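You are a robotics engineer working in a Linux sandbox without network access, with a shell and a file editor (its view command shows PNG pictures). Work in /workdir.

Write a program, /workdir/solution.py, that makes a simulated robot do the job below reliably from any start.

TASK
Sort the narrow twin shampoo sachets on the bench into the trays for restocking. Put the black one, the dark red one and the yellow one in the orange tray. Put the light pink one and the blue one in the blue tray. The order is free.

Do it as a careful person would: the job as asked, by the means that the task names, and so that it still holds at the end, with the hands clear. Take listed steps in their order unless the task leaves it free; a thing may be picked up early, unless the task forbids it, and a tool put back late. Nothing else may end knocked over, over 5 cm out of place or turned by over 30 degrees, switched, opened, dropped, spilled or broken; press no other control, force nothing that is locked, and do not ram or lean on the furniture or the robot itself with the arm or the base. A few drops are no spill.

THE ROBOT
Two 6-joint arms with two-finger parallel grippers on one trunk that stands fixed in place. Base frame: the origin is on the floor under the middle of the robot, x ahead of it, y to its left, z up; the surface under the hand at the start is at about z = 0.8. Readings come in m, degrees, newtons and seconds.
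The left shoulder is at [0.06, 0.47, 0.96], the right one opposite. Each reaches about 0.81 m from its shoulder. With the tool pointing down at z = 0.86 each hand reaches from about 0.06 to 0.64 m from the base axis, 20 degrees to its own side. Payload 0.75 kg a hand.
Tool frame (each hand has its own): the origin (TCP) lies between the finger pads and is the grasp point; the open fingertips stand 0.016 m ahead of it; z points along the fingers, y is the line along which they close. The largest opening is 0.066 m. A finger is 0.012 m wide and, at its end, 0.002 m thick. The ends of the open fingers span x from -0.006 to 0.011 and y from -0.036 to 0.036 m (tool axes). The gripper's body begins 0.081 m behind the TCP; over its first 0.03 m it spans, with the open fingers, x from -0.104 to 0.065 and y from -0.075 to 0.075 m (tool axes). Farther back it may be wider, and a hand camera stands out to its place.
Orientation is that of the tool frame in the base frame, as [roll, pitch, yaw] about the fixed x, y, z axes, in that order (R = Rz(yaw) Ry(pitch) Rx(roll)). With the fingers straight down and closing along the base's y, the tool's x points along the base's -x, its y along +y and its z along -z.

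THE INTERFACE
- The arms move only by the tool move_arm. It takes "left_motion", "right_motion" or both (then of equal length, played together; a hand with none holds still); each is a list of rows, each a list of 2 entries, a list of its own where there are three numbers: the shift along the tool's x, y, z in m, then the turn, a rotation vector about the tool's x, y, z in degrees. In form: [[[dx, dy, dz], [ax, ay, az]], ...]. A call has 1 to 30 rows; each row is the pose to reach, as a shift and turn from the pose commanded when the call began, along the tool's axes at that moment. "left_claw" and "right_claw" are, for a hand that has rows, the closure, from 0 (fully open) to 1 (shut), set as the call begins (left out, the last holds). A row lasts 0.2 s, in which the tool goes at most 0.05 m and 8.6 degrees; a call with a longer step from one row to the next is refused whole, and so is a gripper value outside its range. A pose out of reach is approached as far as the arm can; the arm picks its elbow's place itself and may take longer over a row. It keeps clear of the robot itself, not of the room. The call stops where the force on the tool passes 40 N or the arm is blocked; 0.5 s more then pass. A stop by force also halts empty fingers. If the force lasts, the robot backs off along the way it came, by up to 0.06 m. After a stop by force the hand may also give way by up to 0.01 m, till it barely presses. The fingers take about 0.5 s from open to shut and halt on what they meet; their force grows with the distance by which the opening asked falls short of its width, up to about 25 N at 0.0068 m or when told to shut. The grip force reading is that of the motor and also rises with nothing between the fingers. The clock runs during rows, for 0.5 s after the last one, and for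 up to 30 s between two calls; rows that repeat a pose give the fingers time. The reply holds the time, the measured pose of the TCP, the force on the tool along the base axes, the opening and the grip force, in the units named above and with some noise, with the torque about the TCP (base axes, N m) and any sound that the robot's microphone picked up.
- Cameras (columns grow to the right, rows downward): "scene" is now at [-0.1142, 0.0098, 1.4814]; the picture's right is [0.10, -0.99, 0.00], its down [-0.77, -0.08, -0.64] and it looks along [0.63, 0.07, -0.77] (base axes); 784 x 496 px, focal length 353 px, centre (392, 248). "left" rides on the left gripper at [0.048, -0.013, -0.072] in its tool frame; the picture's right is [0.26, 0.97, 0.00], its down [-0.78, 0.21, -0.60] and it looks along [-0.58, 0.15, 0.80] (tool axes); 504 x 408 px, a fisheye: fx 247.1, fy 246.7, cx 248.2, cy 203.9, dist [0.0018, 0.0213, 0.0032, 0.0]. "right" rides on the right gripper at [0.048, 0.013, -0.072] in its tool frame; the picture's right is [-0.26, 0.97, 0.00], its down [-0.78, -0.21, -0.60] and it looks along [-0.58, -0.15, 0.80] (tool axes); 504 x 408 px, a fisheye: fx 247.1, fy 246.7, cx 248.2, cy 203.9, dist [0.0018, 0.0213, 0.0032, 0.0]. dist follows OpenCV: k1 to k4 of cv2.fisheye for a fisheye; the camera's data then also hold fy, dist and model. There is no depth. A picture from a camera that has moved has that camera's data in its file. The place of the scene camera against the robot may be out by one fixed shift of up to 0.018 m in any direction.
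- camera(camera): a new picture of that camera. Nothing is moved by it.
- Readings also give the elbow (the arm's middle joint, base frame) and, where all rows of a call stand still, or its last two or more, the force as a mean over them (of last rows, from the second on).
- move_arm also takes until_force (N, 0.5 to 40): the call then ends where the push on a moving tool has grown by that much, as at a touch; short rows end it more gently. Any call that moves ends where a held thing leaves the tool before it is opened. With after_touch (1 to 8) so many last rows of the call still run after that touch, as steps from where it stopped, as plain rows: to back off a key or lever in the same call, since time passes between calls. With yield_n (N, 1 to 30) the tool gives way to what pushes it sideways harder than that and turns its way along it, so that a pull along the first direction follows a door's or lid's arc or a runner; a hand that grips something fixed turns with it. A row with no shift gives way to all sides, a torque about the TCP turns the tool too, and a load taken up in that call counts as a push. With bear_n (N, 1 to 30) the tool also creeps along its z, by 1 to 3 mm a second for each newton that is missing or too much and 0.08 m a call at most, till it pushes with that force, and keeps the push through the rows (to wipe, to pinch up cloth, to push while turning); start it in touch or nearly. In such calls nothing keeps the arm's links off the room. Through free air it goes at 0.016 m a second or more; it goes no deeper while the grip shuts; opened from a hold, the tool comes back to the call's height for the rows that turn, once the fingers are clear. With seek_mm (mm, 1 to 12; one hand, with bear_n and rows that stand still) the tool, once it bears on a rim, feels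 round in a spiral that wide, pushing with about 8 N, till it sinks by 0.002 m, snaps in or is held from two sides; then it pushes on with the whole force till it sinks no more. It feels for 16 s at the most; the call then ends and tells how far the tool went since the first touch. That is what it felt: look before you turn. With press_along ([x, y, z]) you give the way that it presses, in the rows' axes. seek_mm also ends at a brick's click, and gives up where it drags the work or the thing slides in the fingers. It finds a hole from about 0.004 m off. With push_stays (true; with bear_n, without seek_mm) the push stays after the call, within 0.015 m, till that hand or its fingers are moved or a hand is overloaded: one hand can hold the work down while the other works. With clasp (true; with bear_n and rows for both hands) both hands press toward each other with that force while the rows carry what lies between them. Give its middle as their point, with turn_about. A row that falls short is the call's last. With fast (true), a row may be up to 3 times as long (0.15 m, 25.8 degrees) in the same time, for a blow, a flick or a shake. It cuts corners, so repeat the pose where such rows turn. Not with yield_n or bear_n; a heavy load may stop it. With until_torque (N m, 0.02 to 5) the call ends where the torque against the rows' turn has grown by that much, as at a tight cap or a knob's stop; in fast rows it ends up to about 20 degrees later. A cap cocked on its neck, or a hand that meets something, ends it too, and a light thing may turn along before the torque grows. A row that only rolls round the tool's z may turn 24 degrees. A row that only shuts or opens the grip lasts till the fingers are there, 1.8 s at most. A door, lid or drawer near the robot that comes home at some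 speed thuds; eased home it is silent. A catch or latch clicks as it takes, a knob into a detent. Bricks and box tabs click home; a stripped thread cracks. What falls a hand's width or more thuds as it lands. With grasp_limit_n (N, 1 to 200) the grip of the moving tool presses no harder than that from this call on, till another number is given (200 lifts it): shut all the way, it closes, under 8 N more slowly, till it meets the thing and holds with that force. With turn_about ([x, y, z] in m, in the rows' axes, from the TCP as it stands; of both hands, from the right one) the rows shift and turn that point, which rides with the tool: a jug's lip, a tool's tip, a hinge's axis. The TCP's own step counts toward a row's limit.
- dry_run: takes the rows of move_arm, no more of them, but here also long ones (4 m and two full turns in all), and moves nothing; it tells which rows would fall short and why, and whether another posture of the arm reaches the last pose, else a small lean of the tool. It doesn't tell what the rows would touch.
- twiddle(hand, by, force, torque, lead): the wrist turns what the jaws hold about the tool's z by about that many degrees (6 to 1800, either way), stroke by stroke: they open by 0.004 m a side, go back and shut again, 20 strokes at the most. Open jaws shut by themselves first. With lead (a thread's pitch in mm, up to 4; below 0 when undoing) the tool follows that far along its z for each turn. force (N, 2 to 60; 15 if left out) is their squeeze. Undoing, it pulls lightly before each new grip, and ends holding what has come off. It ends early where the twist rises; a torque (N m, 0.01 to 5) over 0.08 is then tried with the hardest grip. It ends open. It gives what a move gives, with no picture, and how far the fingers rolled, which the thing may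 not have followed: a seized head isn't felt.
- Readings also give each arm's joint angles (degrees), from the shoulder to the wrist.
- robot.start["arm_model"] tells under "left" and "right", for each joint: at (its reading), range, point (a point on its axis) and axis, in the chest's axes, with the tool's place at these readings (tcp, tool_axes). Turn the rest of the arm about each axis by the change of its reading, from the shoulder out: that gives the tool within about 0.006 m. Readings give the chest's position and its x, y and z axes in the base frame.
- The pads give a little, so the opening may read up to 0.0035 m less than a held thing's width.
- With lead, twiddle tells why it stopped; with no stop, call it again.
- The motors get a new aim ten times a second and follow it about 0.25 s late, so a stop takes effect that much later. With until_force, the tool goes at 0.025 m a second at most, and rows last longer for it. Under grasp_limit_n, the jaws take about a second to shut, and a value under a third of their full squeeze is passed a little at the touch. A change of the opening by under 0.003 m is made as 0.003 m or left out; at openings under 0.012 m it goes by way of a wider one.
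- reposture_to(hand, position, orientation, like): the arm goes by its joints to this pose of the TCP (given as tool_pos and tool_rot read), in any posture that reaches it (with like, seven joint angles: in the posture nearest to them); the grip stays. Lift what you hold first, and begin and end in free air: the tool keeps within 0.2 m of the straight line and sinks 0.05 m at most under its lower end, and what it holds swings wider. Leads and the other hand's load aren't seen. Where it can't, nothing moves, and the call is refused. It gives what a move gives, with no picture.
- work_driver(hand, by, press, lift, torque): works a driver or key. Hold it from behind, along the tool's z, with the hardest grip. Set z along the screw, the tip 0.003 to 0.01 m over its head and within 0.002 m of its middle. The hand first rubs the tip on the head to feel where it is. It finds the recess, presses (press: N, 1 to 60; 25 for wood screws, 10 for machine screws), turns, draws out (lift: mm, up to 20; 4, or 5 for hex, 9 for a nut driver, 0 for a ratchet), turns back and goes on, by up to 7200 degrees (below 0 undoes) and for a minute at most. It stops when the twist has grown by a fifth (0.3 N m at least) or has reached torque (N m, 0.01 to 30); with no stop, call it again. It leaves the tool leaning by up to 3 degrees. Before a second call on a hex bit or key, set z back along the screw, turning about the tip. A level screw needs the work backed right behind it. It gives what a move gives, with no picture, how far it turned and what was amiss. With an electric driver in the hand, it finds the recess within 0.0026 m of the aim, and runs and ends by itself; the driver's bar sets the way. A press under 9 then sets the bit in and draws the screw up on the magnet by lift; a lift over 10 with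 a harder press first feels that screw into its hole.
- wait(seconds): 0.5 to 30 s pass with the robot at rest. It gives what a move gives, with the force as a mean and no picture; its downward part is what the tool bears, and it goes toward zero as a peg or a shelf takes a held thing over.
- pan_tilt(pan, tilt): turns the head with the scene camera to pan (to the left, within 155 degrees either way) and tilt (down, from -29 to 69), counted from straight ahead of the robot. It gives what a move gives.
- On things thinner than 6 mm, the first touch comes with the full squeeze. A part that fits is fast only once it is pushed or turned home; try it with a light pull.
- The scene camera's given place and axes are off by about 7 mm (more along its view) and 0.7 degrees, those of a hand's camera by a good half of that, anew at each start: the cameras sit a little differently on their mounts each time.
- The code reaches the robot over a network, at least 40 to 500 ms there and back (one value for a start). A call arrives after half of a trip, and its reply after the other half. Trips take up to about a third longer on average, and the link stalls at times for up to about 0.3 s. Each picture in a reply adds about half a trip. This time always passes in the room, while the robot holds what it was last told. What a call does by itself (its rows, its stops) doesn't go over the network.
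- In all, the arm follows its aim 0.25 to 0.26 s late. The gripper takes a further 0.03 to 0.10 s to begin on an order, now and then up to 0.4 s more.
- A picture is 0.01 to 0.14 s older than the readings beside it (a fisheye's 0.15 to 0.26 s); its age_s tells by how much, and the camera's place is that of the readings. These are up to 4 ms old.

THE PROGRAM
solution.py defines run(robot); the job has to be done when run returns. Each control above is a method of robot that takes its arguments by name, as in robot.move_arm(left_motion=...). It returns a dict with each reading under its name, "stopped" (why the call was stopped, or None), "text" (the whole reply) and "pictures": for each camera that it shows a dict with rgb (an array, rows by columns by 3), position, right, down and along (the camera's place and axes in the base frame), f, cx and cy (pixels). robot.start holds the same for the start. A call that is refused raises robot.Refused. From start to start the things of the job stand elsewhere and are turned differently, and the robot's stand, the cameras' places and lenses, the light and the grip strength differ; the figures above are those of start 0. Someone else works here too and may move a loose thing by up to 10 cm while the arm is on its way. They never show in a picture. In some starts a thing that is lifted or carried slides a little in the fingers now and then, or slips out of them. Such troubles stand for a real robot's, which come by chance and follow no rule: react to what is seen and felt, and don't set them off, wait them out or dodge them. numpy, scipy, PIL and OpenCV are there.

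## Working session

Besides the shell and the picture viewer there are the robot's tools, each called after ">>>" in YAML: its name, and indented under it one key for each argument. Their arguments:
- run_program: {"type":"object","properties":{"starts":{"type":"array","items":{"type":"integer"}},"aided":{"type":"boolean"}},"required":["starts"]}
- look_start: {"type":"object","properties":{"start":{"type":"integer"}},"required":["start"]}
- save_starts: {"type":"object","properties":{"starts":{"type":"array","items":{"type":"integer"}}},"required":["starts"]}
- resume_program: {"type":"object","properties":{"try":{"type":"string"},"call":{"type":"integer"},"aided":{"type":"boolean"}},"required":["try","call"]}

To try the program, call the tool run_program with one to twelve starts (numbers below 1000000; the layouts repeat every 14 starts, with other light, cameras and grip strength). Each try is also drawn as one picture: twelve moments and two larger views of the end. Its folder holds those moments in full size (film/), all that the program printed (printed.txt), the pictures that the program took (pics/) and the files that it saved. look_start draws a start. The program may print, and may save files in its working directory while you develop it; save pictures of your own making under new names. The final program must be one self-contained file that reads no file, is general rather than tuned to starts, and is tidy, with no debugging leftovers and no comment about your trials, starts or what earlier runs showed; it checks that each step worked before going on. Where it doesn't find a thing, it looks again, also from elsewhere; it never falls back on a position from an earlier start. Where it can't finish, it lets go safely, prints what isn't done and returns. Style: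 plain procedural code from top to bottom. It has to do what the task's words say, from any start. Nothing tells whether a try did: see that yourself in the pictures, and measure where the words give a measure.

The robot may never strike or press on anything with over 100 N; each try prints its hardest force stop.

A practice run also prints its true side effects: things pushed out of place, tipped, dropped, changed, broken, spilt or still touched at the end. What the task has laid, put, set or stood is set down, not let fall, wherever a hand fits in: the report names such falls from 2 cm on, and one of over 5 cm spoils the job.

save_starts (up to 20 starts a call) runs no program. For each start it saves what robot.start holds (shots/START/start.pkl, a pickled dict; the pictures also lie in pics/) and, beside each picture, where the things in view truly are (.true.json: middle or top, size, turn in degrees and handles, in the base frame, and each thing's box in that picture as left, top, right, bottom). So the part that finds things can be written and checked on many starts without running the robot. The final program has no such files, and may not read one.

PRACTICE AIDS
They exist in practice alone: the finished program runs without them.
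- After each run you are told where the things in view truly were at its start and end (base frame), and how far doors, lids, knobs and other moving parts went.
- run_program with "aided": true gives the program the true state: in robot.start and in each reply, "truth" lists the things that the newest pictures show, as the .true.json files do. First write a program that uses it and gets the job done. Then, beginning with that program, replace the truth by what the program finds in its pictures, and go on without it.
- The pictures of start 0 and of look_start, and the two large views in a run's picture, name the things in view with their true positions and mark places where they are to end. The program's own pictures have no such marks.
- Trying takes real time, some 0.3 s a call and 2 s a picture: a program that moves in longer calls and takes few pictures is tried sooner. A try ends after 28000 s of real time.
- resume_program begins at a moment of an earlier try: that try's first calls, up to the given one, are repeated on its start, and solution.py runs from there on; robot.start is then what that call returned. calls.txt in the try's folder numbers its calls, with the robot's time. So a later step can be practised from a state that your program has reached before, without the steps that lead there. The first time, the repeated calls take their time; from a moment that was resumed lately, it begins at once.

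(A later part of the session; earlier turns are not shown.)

```bash
cd /workdir/dev; sed -n 520,1100p main.py
```

```text
                            fit, loss="cauchy", f_scale=scale, x_scale=[0.001, 0.001, 1, 0.001]).x
    distance = tray_distance(view, view["points"][::2, ::2], fit) - fit[3]
    own, wood = view[name][::2, ::2], view["wood"][::2, ::2] & (not view["laden"])  # a held sachet mirrors the wood
    inside, outside = distance < -0.006, (distance > 0.008) & (distance < 0.04)
    right, wrong = (own & inside).sum(), 0.3 * (wood & inside).sum() + (own & outside).sum()
    if abs(fit[3]) > 0.012 or right * (2 * view["step"]) ** 2 < 0.002 or wrong > 0.12 * right:
        return None
    misfit = np.minimum(np.abs(tray_distance(view, border, fit) - fit[3]), 0.008).sum()
    return misfit + 5 * gap(fit, expected) + 0.003 * skew(fit, expected), fit[:3]


def find_tray(view, name, expected=None):
    """The spot of the tray in a view at the rim's height, or None. What the view hides of it is as expected."""
    handicap = 0 if expected is None else 0.3 * np.linalg.norm(view["points"] - expected[:2], axis=-1)
    rough, _ = best_box(view, 1.0 * view[name] - 0.5 * view["wood"], TRAY_RIM, handicap)
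    starts = [rough, rough + [0, 0, 90]] + ([] if expected is None else [expected])
    fits = [fit_tray(view, name, start, start if expected is None else expected) for start in starts]
    fits = [fit for fit in fits if fit is not None]
    return min(fits, key=lambda fit: fit[0])[1] if fits else None


def fit_sachet(view, body, spot):
    """Refines a rough spot so that an outline follows the border of the sachet's body, which may lie folded."""
    border = border_on_wood(view, grown(view, grown(view, body, 0.003), -0.003))
    border = border[box_distance(border, spot, SACHET) < 0.012]
    fits = [least_squares(lambda q: np.concatenate([box_distance(border, q[:3], q[3:]), 2 * (q[3:] - size),
                                                    0.3 * (q[:2] - spot[:2])]),
                          np.append(spot, size), loss="soft_l1", f_scale=0.002, x_scale=[0.001, 0.001, 1, 0.001, 0.001])
            for size in (SACHET, SACHET * [1, 0.5])]
    return fits[int(fits[1].cost < 0.7 * fits[0].cost)].x[:3]


def find_sachet(view, looks, allowed, expected=None):
    """The spot of a sachet with one of these looks in the allowed part of a view at its height, or None."""
    coloured = np.any([view[look] for look in looks], axis=0)
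    coloured &= ~grown(view, grown(view, coloured, -0.036), 0.04)  # too wide for a sachet
    own = coloured & allowed
    ground = view["wood"] | view["orange tray"] | view["blue tray"]
    handicap = 0 if expected is None else np.minimum(np.linalg.norm(view["points"] - expected[:2], axis=-1), 0.12)
    for _ in range(4):
        body = own | (view["pale"] & grown(view, own, 0.02))
        spot, score = best_box(view, 0.3 * own + 0.7 * body - 0.5 * view["wood"], SACHET, handicap)
        if score < 0.45:
            return None
        distance = box_distance(view["points"], spot, SACHET)
        inside, round_it = distance < 0, (distance > 0.005) & (distance < 0.02) & view["seen"]
        if (share(own, inside) > 0.15 and share(view["purple"], inside) < 0.1
                and share(ground, round_it) > 0.4 and share(coloured, round_it) < 0.25):
            return fit_sachet(view, body, spot)
        own &= distance > 0.02
    return None


def bench_top(view):
    """The part of a view that the bench's top takes up."""
    _, patches, sizes, _ = cv2.connectedComponentsWithStats(np.uint8(grown(view, view["wood"], -0.02)))
    top = np.zeros(patches.shape, np.uint8)
    if len(sizes) > 1:
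        largest = np.uint8(patches == 1 + sizes[1:, cv2.CC_STAT_AREA].argmax())
        cv2.fillConvexPoly(top, cv2.convexHull(cv2.findNonZero(largest)), 1)
    return grown(view, top, 0.02)


def behind_tray(view, tray, margin):
    """The part of a view at the sachets' height that the tray covers."""
    scale = (view["eye"][2] - RIM_Z) / (view["eye"][2] - SACHET_Z)
    return tray_distance(view, view["eye"][:2] + scale * (view["points"] - view["eye"][:2]), tray) < margin


def overview(state, viewpoint):
    """A picture of the bench with the arms out of the way."""
    for hand in HANDS:
        park(state, hand)
    if viewpoint in HANDS:
        arrive(state, viewpoint, shoulder(state, viewpoint) * [1, 0.35, 1] + [0.33, 0, 0.12], tool_axes(180))
        return hand_picture(state, viewpoint)
    state["reading"] = state["robot"].pan_tilt(pan=viewpoint, tilt=48)
    return take_picture(state, "scene")


def searches(state, on_bench, covered):
    """What to look for, the surest first: (colour, the looks that it may have, where it may lie)."""
    done, bare = state["done"], on_bench & ~state.get("clutter", np.False_)
    moved = [colour for colour in GOALS if colour in state["handled"] and not done.get(colour)]
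    looks = {colour: [colour] + [name for name in done if name == LOOK_ALIKE.get(colour)] for colour in GOALS}
    return ([(colour, looks[colour], on_bench) for colour in GOALS if colour not in state["handled"]]
            + [(colour, looks[colour], bare) for colour in moved]
            + [(colour, [colour], bare) for colour in done if done[colour]]
            + [(colour, [colour, "back"], bare) for colour in moved]
            + [(colour, [colour], ~on_bench & ~covered[GOALS[colour]]) for colour in moved])


def survey(state, viewpoint):
    """Looks over the bench for the trays, and for the sachets that lie outside their own."""
    picture = overview(state, viewpoint)
    middle, half = (0.48, 0.0), (0.42, 0.75)
    view = top_view(picture, middle, half, 0.003, RIM_Z)
    for name in TRAYS:
        tray = find_tray(view, name, state["trays"].get(name))
        if tray is not None:
            state["trays"][name] = tray
    view = state["view"] = top_view(picture, middle, half, 0.0025, SACHET_Z)
    spans = [np.linalg.norm(view["points"] - shoulder(state, hand)[:2], axis=-1) for hand in HANDS]
    near = bench_top(view) & (np.minimum(*spans) < 0.82)
    covered = {name: behind_tray(view, tray, 0.006) for name, tray in state["trays"].items()}
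    on_bench = ~np.any([np.zeros_like(near), *covered.values()], axis=0)
    found, taken = {}, np.zeros_like(near)
    for colour, looks, where in searches(state, on_bench, covered):
        if colour not in found:
            spot = find_sachet(view, looks, near & where & ~taken, state["sachets"].get(colour))
            if spot is not None:
                found[colour], state["looks"][colour] = spot, looks
                taken |= box_distance(view["points"], spot, SACHET) < 0.005
    state["sachets"] = found
    state["done"] = {colour: seen for colour, seen in state["done"].items() if colour not in found}
    if "clutter" not in state:
        other_things = on_bench & ~view["wood"] & ~taken
        state["clutter"] = grown(view, grown(view, other_things, -0.008), 0.028)
    print("survey", viewpoint, {k: v.round(3).tolist() for k, v in {**state["trays"], **found}.items()}, {k: v for k, v in state["looks"].items() if "back" in v})


def sight_sachet(state, hand, colour, expected):
    """The sachet's spot as the hand's camera sees it now, or None."""
    state["picture"] = hand_picture(state, hand)
    view = top_view(state["picture"], expected, 0.2, 0.001, SACHET_Z)
    return find_sachet(view, state["looks"][colour], view["seen"], expected)


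def sight_tray(state, hand, name, expected):
    """The tray's spot as the hand's camera sees it now, or None."""
    state["picture"] = hand_picture(state, hand)
    return find_tray(top_view(state["picture"], expected, 0.26, 0.002, RIM_Z), name, expected)


def area_in_tray(picture, tray, looks):
    """How much with one of these looks lies in the tray, counted in sachets."""
    view = top_view(picture, tray, 0.14, 0.002, FLOOR_Z + 0.01)
    inside = box_distance(view["points"], tray, TRAY_FLOOR) < 0.005
    coloured = grown(view, grown(view, np.any([view[look] for look in looks], axis=0), -0.002), 0.002)
    return (coloured & inside).sum() * view["step"] ** 2 / (4 * SACHET.prod())


# ---------------------------------------------------------------- planning

def bias(state):
    """How far the hands' cameras see things from where the surveys have them."""
    return np.append(np.median(state["offsets"] or [[0, 0]], axis=0), 0)


def note_offset(state, seen, surveyed):
    """Learns the bias from a thing seen both ways, unless it has been moved in between."""
    if gap(seen, surveyed) < 0.055:
        state["offsets"].append(seen[:2] - surveyed[:2])


def tip_depth(axes, width):
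    """How far below the TCP the lowest corner of the fingertips lies."""
    return -FINGERTIP * axes[2, 2] + 0.007 * abs(axes[2, 0]) + (width / 2 + 0.002) * abs(axes[2, 1])


def plan_grasp(state, hand, colour, spot):
    """The easiest way for the hand to straddle the sachet, as (cost, position, axes), or None."""
    shift, far_off = bias(state), np.zeros((1, 3))
    rims = np.vstack([far_off] + [rim_points(tray + shift) for tray in state["trays"].values()])
    others = np.vstack([far_off] + [outline_points(other + shift, SACHET * size, SACHET_Z) for size in (1, 0.5)
                                    for name, other in state["sachets"].items() if name != colour])
    now = yaw_and_lean(pose(state, hand)[1])[0]
    plans = []
    for flip, pitch, slide in product((0, 180), (0, -10, 10, -20, 20, -30, 30, -40, 40), (0, -0.015, 0.015, -0.03, 0.03)):
        yaw = spot[2] + flip
        along = turn(yaw)[:, 0]
        axes = tool_axes(yaw, pitch * along)
        position = np.append(spot[:2] + slide * along, BENCH_Z + tip_depth(axes, FULL_OPENING))
        roll = wrist_roll(state, hand, position + [0, 0, 0.03], axes)
        if roll is None:
            continue
        room = min(hand_clearance(position + [0, 0, rise], axes, FULL_OPENING, rims) for rise in (0, 0.03))
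        span = np.linalg.norm(wrist_offset(state, hand, position, axes))
        if room > 0:
            crowding = max(0, 0.008 - hand_clearance(position, axes, FULL_OPENING, others))
            cost = (abs(pitch) + 1000 * abs(slide) + 0.02 * abs(roll) + 0.04 * abs(wrap(yaw - now))
                    + 2000 * max(0, 0.015 - room) + 4000 * crowding + 500 * max(0, span - 0.57))
            plans.append((cost, position, axes))
    return min(plans, key=lambda plan: plan[0], default=None)


def plan_release(state, hand, name, tray, overhang=0.0):
    """Where the hand best lets go in the tray, as (cost, position, axes), or None.

    The first sachet goes along the nearer wall and later ones along the other, since a pile of three slithers.
    The held one's middle lies by the overhang along the tool's x.
    """
    rim = rim_points(tray)
    lengthwise, side = turn(tray[2]).T
    count = sum(GOALS[colour] == name for colour in state["done"])
    toward_first = shoulder(state, state["first hand"][name] if count else hand)[:2] - tray[:2]
    side = side * np.copysign(1, side @ toward_first) * (-1 if count else 1)
    floor = FLOOR_Z + 0.010 + 0.005 * count
    best = None
    for across, along, askew, flip, extra_lean in product(np.arange(LANE, -0.021, -0.004), (0, -0.008, 0.008, -0.016, 0.016),
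                                                          (0, -10, 10), (0, 180), (0, 6, 12)):
        yaw = tray[2] + askew + flip
        point = tray[:2] + along * lengthwise + across * side - overhang * turn(yaw)[:, 0]
        slack = (TRAY_FLOOR - np.abs([along, across]) - np.abs(turn(askew)) @ SACHET).min()
        cost = (np.interp(across, [-0.02, 0.02, LANE], [40, 4, 0]) + 100 * abs(along) + 0.4 * abs(askew)
                + 1500 * max(0, 0.003 - slack))
        if best is not None and cost > best[0]:
            continue
        lean = least_lean(state, hand, np.append(point, floor + 0.02), REACH, 0.012) + extra_lean * side
        axes = tool_axes(yaw, lean)
        cost += np.interp(np.linalg.norm(lean), [0, 36, 90], [0, 3.6, 200])
        for rise in (0, 0.005, 0.01, 0.015, 0.02, 0.03):
            position = np.append(point - 0.012 * axes[:2, 2], floor + rise + tip_depth(axes, RELEASE_OPENING))
            reached = within_reach(state, hand, position, axes)
            roll = wrist_roll(state, hand, reached, axes)
            if roll is None or np.linalg.norm(reached - position) > 0.006:
                break
            room = min(hand_clearance(position + [0, 0, up], axes, width, rim)
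                       for up, width in ((0, RELEASE_OPENING), (0.02, CLEAR_OPENING)))
            total = (cost + 600 * (position[2] - floor - FINGERTIP) + 2000 * max(0, position[2] - RIM_Z)
                     + 0.03 * abs(roll) + 1500 * max(0, 0.007 - room))
            if room > -0.003 and (best is None or total < best[0]):
                best = (total, position, axes)
            if room > 0.007:
                break
    return best


def plan_approach(state, hand, name):
    """The release as far as the surveys tell. A tray that seems just out of reach may stand a little nearer."""
    tray = state["trays"][name] + bias(state)
    inward = np.append(turn(bearing(shoulder(state, hand) - tray))[:, 0], 0)
    for doubt in (0, 0.03, 0.06):
        plan = plan_release(state, hand, name, tray + doubt * inward)
        if plan is not None:
            return plan[0] + 3000 * doubt, *plan[1:]
    return None


def plan_handover(state, giver, taker):
    """A free spot on the bench at which one hand can lay a sachet down for the other, or None."""
    view = state["view"]
    free = distance_from(view, ~grown(view, view["wood"], 0.003))
    options = []
    for x, y in product(np.arange(0.3, 0.45, 0.03), np.arange(-0.15, 0.16, 0.03)):
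        room = free.flat[np.linalg.norm(view["points"] - [x, y], axis=-1).argmin()]
        spans = [np.hypot(*([x, y] - shoulder(state, hand)[:2])) for hand in (giver, taker)]
        if room > 0.08 and spans[0] < 0.62 and spans[1] < 0.56:
            options.append((min(room, 0.11) - 0.3 * max(spans[0] - 0.05, spans[1]), x, y))
    if not options:
        return None
    _, x, y = max(options)
    return np.array([x, y, bearing([x, y] - shoulder(state, giver)[:2])])


def plan_job(state, colour, releases):
    """The best way to move the sachet on, as (cost, hand, spot for a handover or None), or None."""
    grasps = {hand: plan_grasp(state, hand, colour, state["sachets"][colour] + bias(state)) for hand in HANDS}
    options = []
    for giver, taker in product(HANDS, HANDS):
        release = releases.get((taker, GOALS[colour]))
        if grasps[giver] is None or release is None:
            continue
        cost = grasps[giver][0] + release[0]
        if giver == taker:
            options.append((cost, giver, None))
        elif (spot := plan_handover(state, giver, taker)) is not None:
            options.append((cost + 50, giver, spot))
    return min(options, key=lambda option: option[0], default=None)


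# ---------------------------------------------------------------- the steps of the job

def aim_at_sachet(state, hand, colour, spot, distance):
    """Hovers that far from the sachet and looks, till it is seen where it was expected. Gives its spot, or None."""
    for _ in range(4):
        plan = plan_grasp(state, hand, colour, spot)
        if plan is None:
            return None
        _, position, axes = plan
        now, now_axes = pose(state, hand)
        aside = np.cross(now - position, axes[:, 2])
        if np.linalg.norm(aside) > 0.05 or now_axes[:, 0] @ axes[:, 0] < 0.9:
            lift(state, hand, CARRY_Z - 0.03)
            arrive(state, hand, position - 0.12 * axes[:, 2] + 0.015 * axes[:, 0], axes)
        if np.linalg.norm(pose(state, hand)[0] - (position - distance * axes[:, 2] + 0.015 * axes[:, 0])) > 0.008:
            arrive(state, hand, position - distance * axes[:, 2] + 0.015 * axes[:, 0], axes)
        expected, spot = spot, sight_sachet(state, hand, colour, spot)
        if spot is None or (gap(spot, expected) < 0.02 and skew(spot, expected) < 10):
            return spot
    return None


def pick(state, hand, colour):
    """Pinches the sachet and lifts it. Tells whether the hand has got it."""
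    rough = state["sachets"][colour]
    spot = aim_at_sachet(state, hand, colour, rough + bias(state), 0.12)
    if spot is None:
        return False
    high_picture = state["picture"]
    spot = aim_at_sachet(state, hand, colour, spot, 0.04)
    if spot is None:
        return False
    note_offset(state, spot, rough)
    measure_tilt(state, hand, high_picture, state["picture"])

    for _ in range(3):
        spot = aim_at_sachet(state, hand, colour, spot, 0.03)
        plan = None if spot is None else plan_grasp(state, hand, colour, spot)
        if plan is None:
            return False
        _, position, axes = plan
        line_up(state, hand, position[:2], axes)
        move(state, hand, position + [0, 0, 0.01], axes, 0.01)
        touched = feel_down(state, hand, position[2])
        seen = sight_sachet(state, hand, colour, spot)  # a leaning hand sees too little of it from here
        spot = spot if seen is None else seen
        along, across = (spot[:2] - pose(state, hand)[0][:2]) @ turn(yaw_and_lean(axes)[0])
        print(f"  {colour}: at the touch z {pose(state, hand)[0][2]:.4f}, off {along:.4f} {across:.4f}, tilt {state['tilt'][hand].round(1)}", "UNSEEN" * (seen is None))
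        if touched and abs(along) < 0.04 and abs(across) < 0.008:
            state["handled"].add(colour)
            state["origin"], state["overhang"] = spot, along
            pinch(state, hand)
            if holds(state, hand):
                lift(state, hand, CARRY_Z)
                return holds(state, hand)
            set_opening(state, hand, FULL_OPENING)
        lift(state, hand, position[2] + 0.045)
    return False


def lay_on_bench(state, hand, spot):
    """Sets the held sachet down at a free spot and lets go."""
    position = np.append(spot[:2], BENCH_Z + 0.03)
    options = [tool_axes(spot[2] + flip, least_lean(state, hand, position + [0, 0, 0.03])) for flip in (0, 180)]
    axes = min(options, key=lambda option: abs(wrist_roll(state, hand, position, option) or 180))
    position[2] = BENCH_Z + 0.005 + tip_depth(axes, FULL_OPENING)
    lift(state, hand, CARRY_Z)
    arrive(state, hand, np.append(position[:2], CARRY_Z), axes)
    arrive(state, hand, position + [0, 0, 0.03], axes)
    arrive(state, hand, position, axes, 0.008, 0.004)
    set_opening(state, hand, FULL_OPENING)


def look_at_tray(state, hand, name, expected, yaw):
    """Hovers with the tray's near end in the camera's view, if need be from several sides. Gives its spot, or None."""
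    lift(state, hand, RIM_Z + 0.05)
    for aside in (0, 0.04, -0.04):
        aim = np.append(expected[:2] + turn(yaw) @ [0.06, aside], RIM_Z)
        lean = max(least_lean(state, hand, aim, short=0.11),
                   least_lean(state, hand, np.append(expected[:2], RIM_Z), REACH), key=np.linalg.norm)
        axes = tool_axes(yaw, lean)
        position = aim - 0.11 * axes[:, 2]
        position[2] = max(position[2], CARRY_Z)
        arrive(state, hand, within_reach(state, hand, position, axes, EASY_REACH), axes)
        tray = sight_tray(state, hand, name, expected)
        if tray is not None:
            return tray
        print("  tray not seen", aside)
    return None


def hover_over(state, hand, name, tray, position, axes):
    """Lines the hand up high over a pose in the tray and looks again. Gives the pose's position, put right, or None."""
    above = np.append(position[:2], RIM_Z + 0.06)
    yaw, lean = yaw_and_lean(axes)
    above_axes = tool_axes(yaw, lean + least_lean(state, hand, above) - least_lean(state, hand, position, REACH))
    arrive(state, hand, above, above_axes)
    close = sight_tray(state, hand, name, tray)  # from here only its long sides show
    print("  close", None if close is None else close.round(4))
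    sideways = turn(tray[2])[:, 1]
    drift = 0.0 if close is None or skew(close, tray) > 15 else (close - tray)[:2] @ sideways
    if abs(drift) > 0.015:
        return None
    position = position + np.append(drift * sideways, 0)
    line_up(state, hand, position[:2], above_axes)
    return position


def place(state, hand, name):
    """Carries the held sachet into the tray and lets go there. Tells whether it did."""
    tray = state["trays"][name] + bias(state)
    plan = plan_approach(state, hand, name)
    for _ in range(5):
        if plan is None or not holds(state, hand):
            return False
        expected, tray = tray, look_at_tray(state, hand, name, tray, yaw_and_lean(plan[2])[0])
        print("  tray", None if tray is None else tray.round(4))
        if tray is None or not holds(state, hand):
            return False
        note_offset(state, tray, state["trays"][name])
        plan = plan_release(state, hand, name, tray, state["overhang"])
        if plan is None or gap(tray, expected) > 0.03 or skew(tray, expected) > 10:
            continue
        axes = plan[2]
        position = hover_over(state, hand, name, tray, plan[1], axes)
        if position is None:
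            continue

        above, above_axes = pose(state, hand)
        move(state, hand, position + [0, 0, 0.03], axes, 0.01)
        arrive(state, hand, position, axes, 0.008, 0.004)
        miss = pose(state, hand)[0] - position
        print("  release", round(plan[0], 1), position.round(4), miss.round(4), np.round(yaw_and_lean(axes)[1]), state["reading"][hand + "_finger_force"])
        if np.linalg.norm(miss) < 0.015 and holds(state, hand):
            set_opening(state, hand, RELEASE_OPENING)
            stand(state, hand, 2)
            off_wall = np.append(0.3 * (tray[:2] - position[:2]), 0)
            arrive(state, hand, position + off_wall + [0, 0, 0.022], axes, 0.01)
            set_opening(state, hand, CLEAR_OPENING)
            arrive(state, hand, above + off_wall, above_axes)
            return True
        arrive(state, hand, above, above_axes)
    return False


def shows_in_tray(state, hand, name, looks):
    """Looks with the empty hand whether a sachet with one of these looks lies in the tray."""
    plan = plan_approach(state, hand, name)
    if plan is None:
        return False
    set_opening(state, hand, FULL_OPENING)
    tray = look_at_tray(state, hand, name, state["trays"][name] + bias(state), yaw_and_lean(plan[2])[0])
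    if tray is None:
        return False
    print("  in tray", {look: round(float(area_in_tray(state["picture"], tray, [look])), 2) for look in [*GOALS, "back"]})
    return area_in_tray(state["picture"], tray, looks) > 0.2


def deliver(state, hand, colour):
    """Takes the held sachet to its tray, and notes whether it was let go and is seen there."""
    name = GOALS[colour]
    let_go = place(state, hand, name)
    if holds(state, hand):
        return
    seen = shows_in_tray(state, hand, name, [colour, "back"] if let_go else [colour])
    if let_go or seen:
        state["done"][colour] = seen
        state["first hand"].setdefault(name, hand)


def empty_hand(state, hand):
    """Lays back what the hand still holds, and opens it."""
    if holds(state, hand):
        lay_on_bench(state, hand, state["origin"])
    if opening(state, hand) < FULL_OPENING - 0.002:
        set_opening(state, hand, FULL_OPENING)


def next_job(state):
    """Looks, if need be from several places, for a sachet that can be moved on: (colour, hand, handover), or None."""
    tries = state["tries"]
    for viewpoint in VIEWPOINTS:
        survey(state, viewpoint)
        releases = {(hand, name): plan_approach(state, hand, name) for hand in HANDS for name in state["trays"]
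                    if name in map(GOALS.get, state["sachets"])}
        jobs = [(job[0] + 20 * tries[colour], colour, *job[1:]) for colour in state["sachets"]
                if tries[colour] < TRIES and (job := plan_job(state, colour, releases)) is not None]
        if jobs:
            return min(jobs, key=lambda job: job[0])[1:]
        if all(state["done"].get(colour) for colour in GOALS):
            break
    return None


def sort_sachets(state):
    while (job := next_job(state)) is not None:
        colour, hand, handover = job
        state["tries"][colour] += 1
        print(job, state["reading"]["time_s"])
        try:
            got_it = pick(state, hand, colour)
            if got_it and handover is None:
                deliver(state, hand, colour)
            elif got_it:
                lay_on_bench(state, hand, handover + bias(state))
        except state["robot"].Refused as refusal:
            print(f"A call for the {colour} sachet was refused: {refusal}")
        empty_hand(state, hand)


def run(robot):
    state = {"robot": robot, "reading": robot.start,
             "wood": {},  # the bench's colour in each camera
             "tilt": {hand: np.zeros(2) for hand in HANDS}, "mount": {hand: [] for hand in HANDS}, "offsets": [],
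             "trays": {}, "sachets": {}, "looks": {},  # as last surveyed
             "tries": dict.fromkeys(GOALS, 0), "handled": set(),
             "done": {},  # for each sachet that has gone into its tray, whether it was seen there
             "first hand": {}}  # the hand that laid the first sachet in each tray
    try:
        for hand in HANDS:
            hand_picture(state, hand)
        sort_sachets(state)
        for hand in HANDS:
            park(state, hand)
    except robot.Refused as refusal:
        print(f"Stopped, since a call was refused: {refusal}")
    for colour, name in GOALS.items():
        if colour not in state["done"]:
            print(f"Not done: the {colour} sachet isn't seen in the {name}.")
        elif not state["done"][colour]:
            print(f"The {colour} sachet was laid in the {name} and is nowhere else, but it shows poorly there.")
```

```bash
cd /workdir/dev; cat wrap.py; cat ed.py; echo ----; awk 'length>120 {print FILENAME": "FNR": "length": "$0}' main.py; echo ----; grep -n "print(" main.py; echo; cat ends.py; python -m pyflakes main.py 2>&1 | head; nproc
```

```text
LIMIT = 800
_run = run
def run(robot):
    import pickle, time, traceback
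    log = []
    class Proxy:
        start = robot.start
        Refused = robot.Refused
        def __getattr__(self, name):
            def call(**kw):
                if log and log[-1][2].get("time_s", 0) > LIMIT: raise KeyboardInterrupt
                r = getattr(robot, name)(**kw)
                log.append((name, kw, r))
                if r.get("stopped") and "as much as was asked" not in r["stopped"]: print("   STOP", len(log), r["stopped"])
                for k in r:
                    if "sound" in k or "hear" in k: print("   SOUND", len(log), k, r[k])
                return r
            return call
    T = time.time()
    try:
        _run(Proxy())
    except (Exception, KeyboardInterrupt):
        print(traceback.format_exc())
    print("real", round(time.time() - T), "cpu", round(time.process_time()))
    pickle.dump((robot.start, log), open("log.pkl", "wb"))
import re
class Ed:
    def __init__(s,f='main.py'): s.f=f; s.s=open(f).read()
    def rep(s,a,b):
        assert s.s.count(a)==1,(s.s.count(a),a)
        s.s=s.s.replace(a,b)
    def _m(s,name):
        m=re.search(r'^def %s\(.*?(?=^\n\n|\Z)'%name,s.s,re.S|re.M); assert m,name
        return m
    def func(s,name,new):
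        m=s._m(name); s.s=s.s[:m.start()]+new.strip('\n')+'\n'+s.s[m.end():]
    def before(s,name,new):
        m=s._m(name); s.s=s.s[:m.start()]+new.strip('\n')+'\n\n\n'+s.s[m.start():]
    def drop(s,name):
        m=s._m(name); s.s=s.s[:m.start()]+s.s[m.end()+2:]
    def save(s): open(s.f,'w').write(s.s)
----
main.py: 274: 150:         print("    pinch", round(rise, 4), (pose(state, hand)[0] - position).round(4), opening(state, hand), state["reading"][hand + "_finger_force"])
main.py: 370: 122:                             for z, low, high, width in zip(np.linspace(0.017, -0.05, 12), np.linspace(-0.006, -0.031, 12),
main.py: 492: 124:         errors += np.linalg.solve(weighted @ slopes.T + np.diag(stiffness), weighted @ (grain - other) - stiffness * errors)
main.py: 638: 162:     print("survey", viewpoint, {k: v.round(3).tolist() for k, v in {**state["trays"], **found}.items()}, {k: v for k, v in state["looks"].items() if "back" in v})
main.py: 688: 122:     for flip, pitch, slide in product((0, 180), (0, -10, 10, -20, 20, -30, 30, -40, 40), (0, -0.015, 0.015, -0.03, 0.03)):
main.py: 719: 125:     for across, along, askew, flip, extra_lean in product(np.arange(LANE, -0.021, -0.004), (0, -0.008, 0.008, -0.016, 0.016),
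main.py: 838: 168:         print(f"  {colour}: at the touch z {pose(state, hand)[0][2]:.4f}, off {along:.4f} {across:.4f}, tilt {state['tilt'][hand].round(1)}", "UNSEEN" * (seen is None))
main.py: 923: 154:         print("  release", round(plan[0], 1), position.round(4), miss.round(4), np.round(yaw_and_lean(axes)[1]), state["reading"][hand + "_finger_force"])
main.py: 945: 122:     print("  in tray", {look: round(float(area_in_tray(state["picture"], tray, [look])), 2) for look in [*GOALS, "back"]})
----
274:        print("    pinch", round(rise, 4), (pose(state, hand)[0] - position).round(4), opening(state, hand), state["reading"][hand + "_finger_force"])
493:    print("    tilt", errors.round(1), likeness(errors).round(2))
638:    print("survey", viewpoint, {k: v.round(3).tolist() for k, v in {**state["trays"], **found}.items()}, {k: v for k, v in state["looks"].items() if "back" in v})
838:        print(f"  {colour}: at the touch z {pose(state, hand)[0][2]:.4f}, off {along:.4f} {across:.4f}, tilt {state['tilt'][hand].round(1)}", "UNSEEN" * (seen is None))
878:        print("  tray not seen", aside)
889:    print("  close", None if close is None else close.round(4))
907:        print("  tray", None if tray is None else tray.round(4))
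923:        print("  release", round(plan[0], 1), position.round(4), miss.round(4), np.round(yaw_and_lean(axes)[1]), state["reading"][hand + "_finger_force"])
945:    print("  in tray", {look: round(float(area_in_tray(state["picture"], tray, [look])), 2) for look in [*GOALS, "back"]})
989:        print(job, state["reading"]["time_s"])
997:            print(f"A call for the {colour} sachet was refused: {refusal}")
1016:        print(f"Stopped, since a call was refused: {refusal}")
1019:            print(f"Not done: the {colour} sachet isn't seen in the {name}.")
1021:            print(f"The {colour} sachet was laid in the {name} and is nowhere else, but it shows poorly there.")

"""ends.py prefix : last in-tray hand pictures of each run"""
import sys,pickle,glob,numpy as np,cv2
ims=[]
for pre in sys.argv[1:]:
  for f in sorted(glob.glob(f'/workdir/runs/{pre}*/log.pkl')):
    st,L=pickle.load(open(f,'rb')); run=f.split('/')[-2]
    last={}; r0=st; rel=None
    for i,(n,kw,r) in enumerate(L):
        if n=='move_arm':
            for h in('left','right'):
                if abs(kw.get(h+'_claw',0)-0.485)<0.01: rel=(h,'B' if False else round(r[h+'_tool_pos'][1],1))
        if n=='camera' and rel and kw['camera']==rel[0]:
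            last[len(last)]=(i+1,r['pictures'][rel[0]]['rgb']); rel=None
    row=[]
    for k in range(5):
        if k in last:
            im=np.ascontiguousarray(last[k][1][20:290,90:400]); cv2.putText(im,f'{run[9:]}:{last[k][0]}',(5,20),0,0.7,(255,255,0),2)
        else: im=np.zeros((270,310,3),np.uint8)
        row.append(cv2.resize(im,None,fx=.8,fy=.8,interpolation=cv2.INTER_AREA))
    ims.append(np.hstack(row))
cv2.imwrite('/workdir/my/a.png',np.vstack(ims)[...,::-1])
python3.13: No module named pyflakes
2
```

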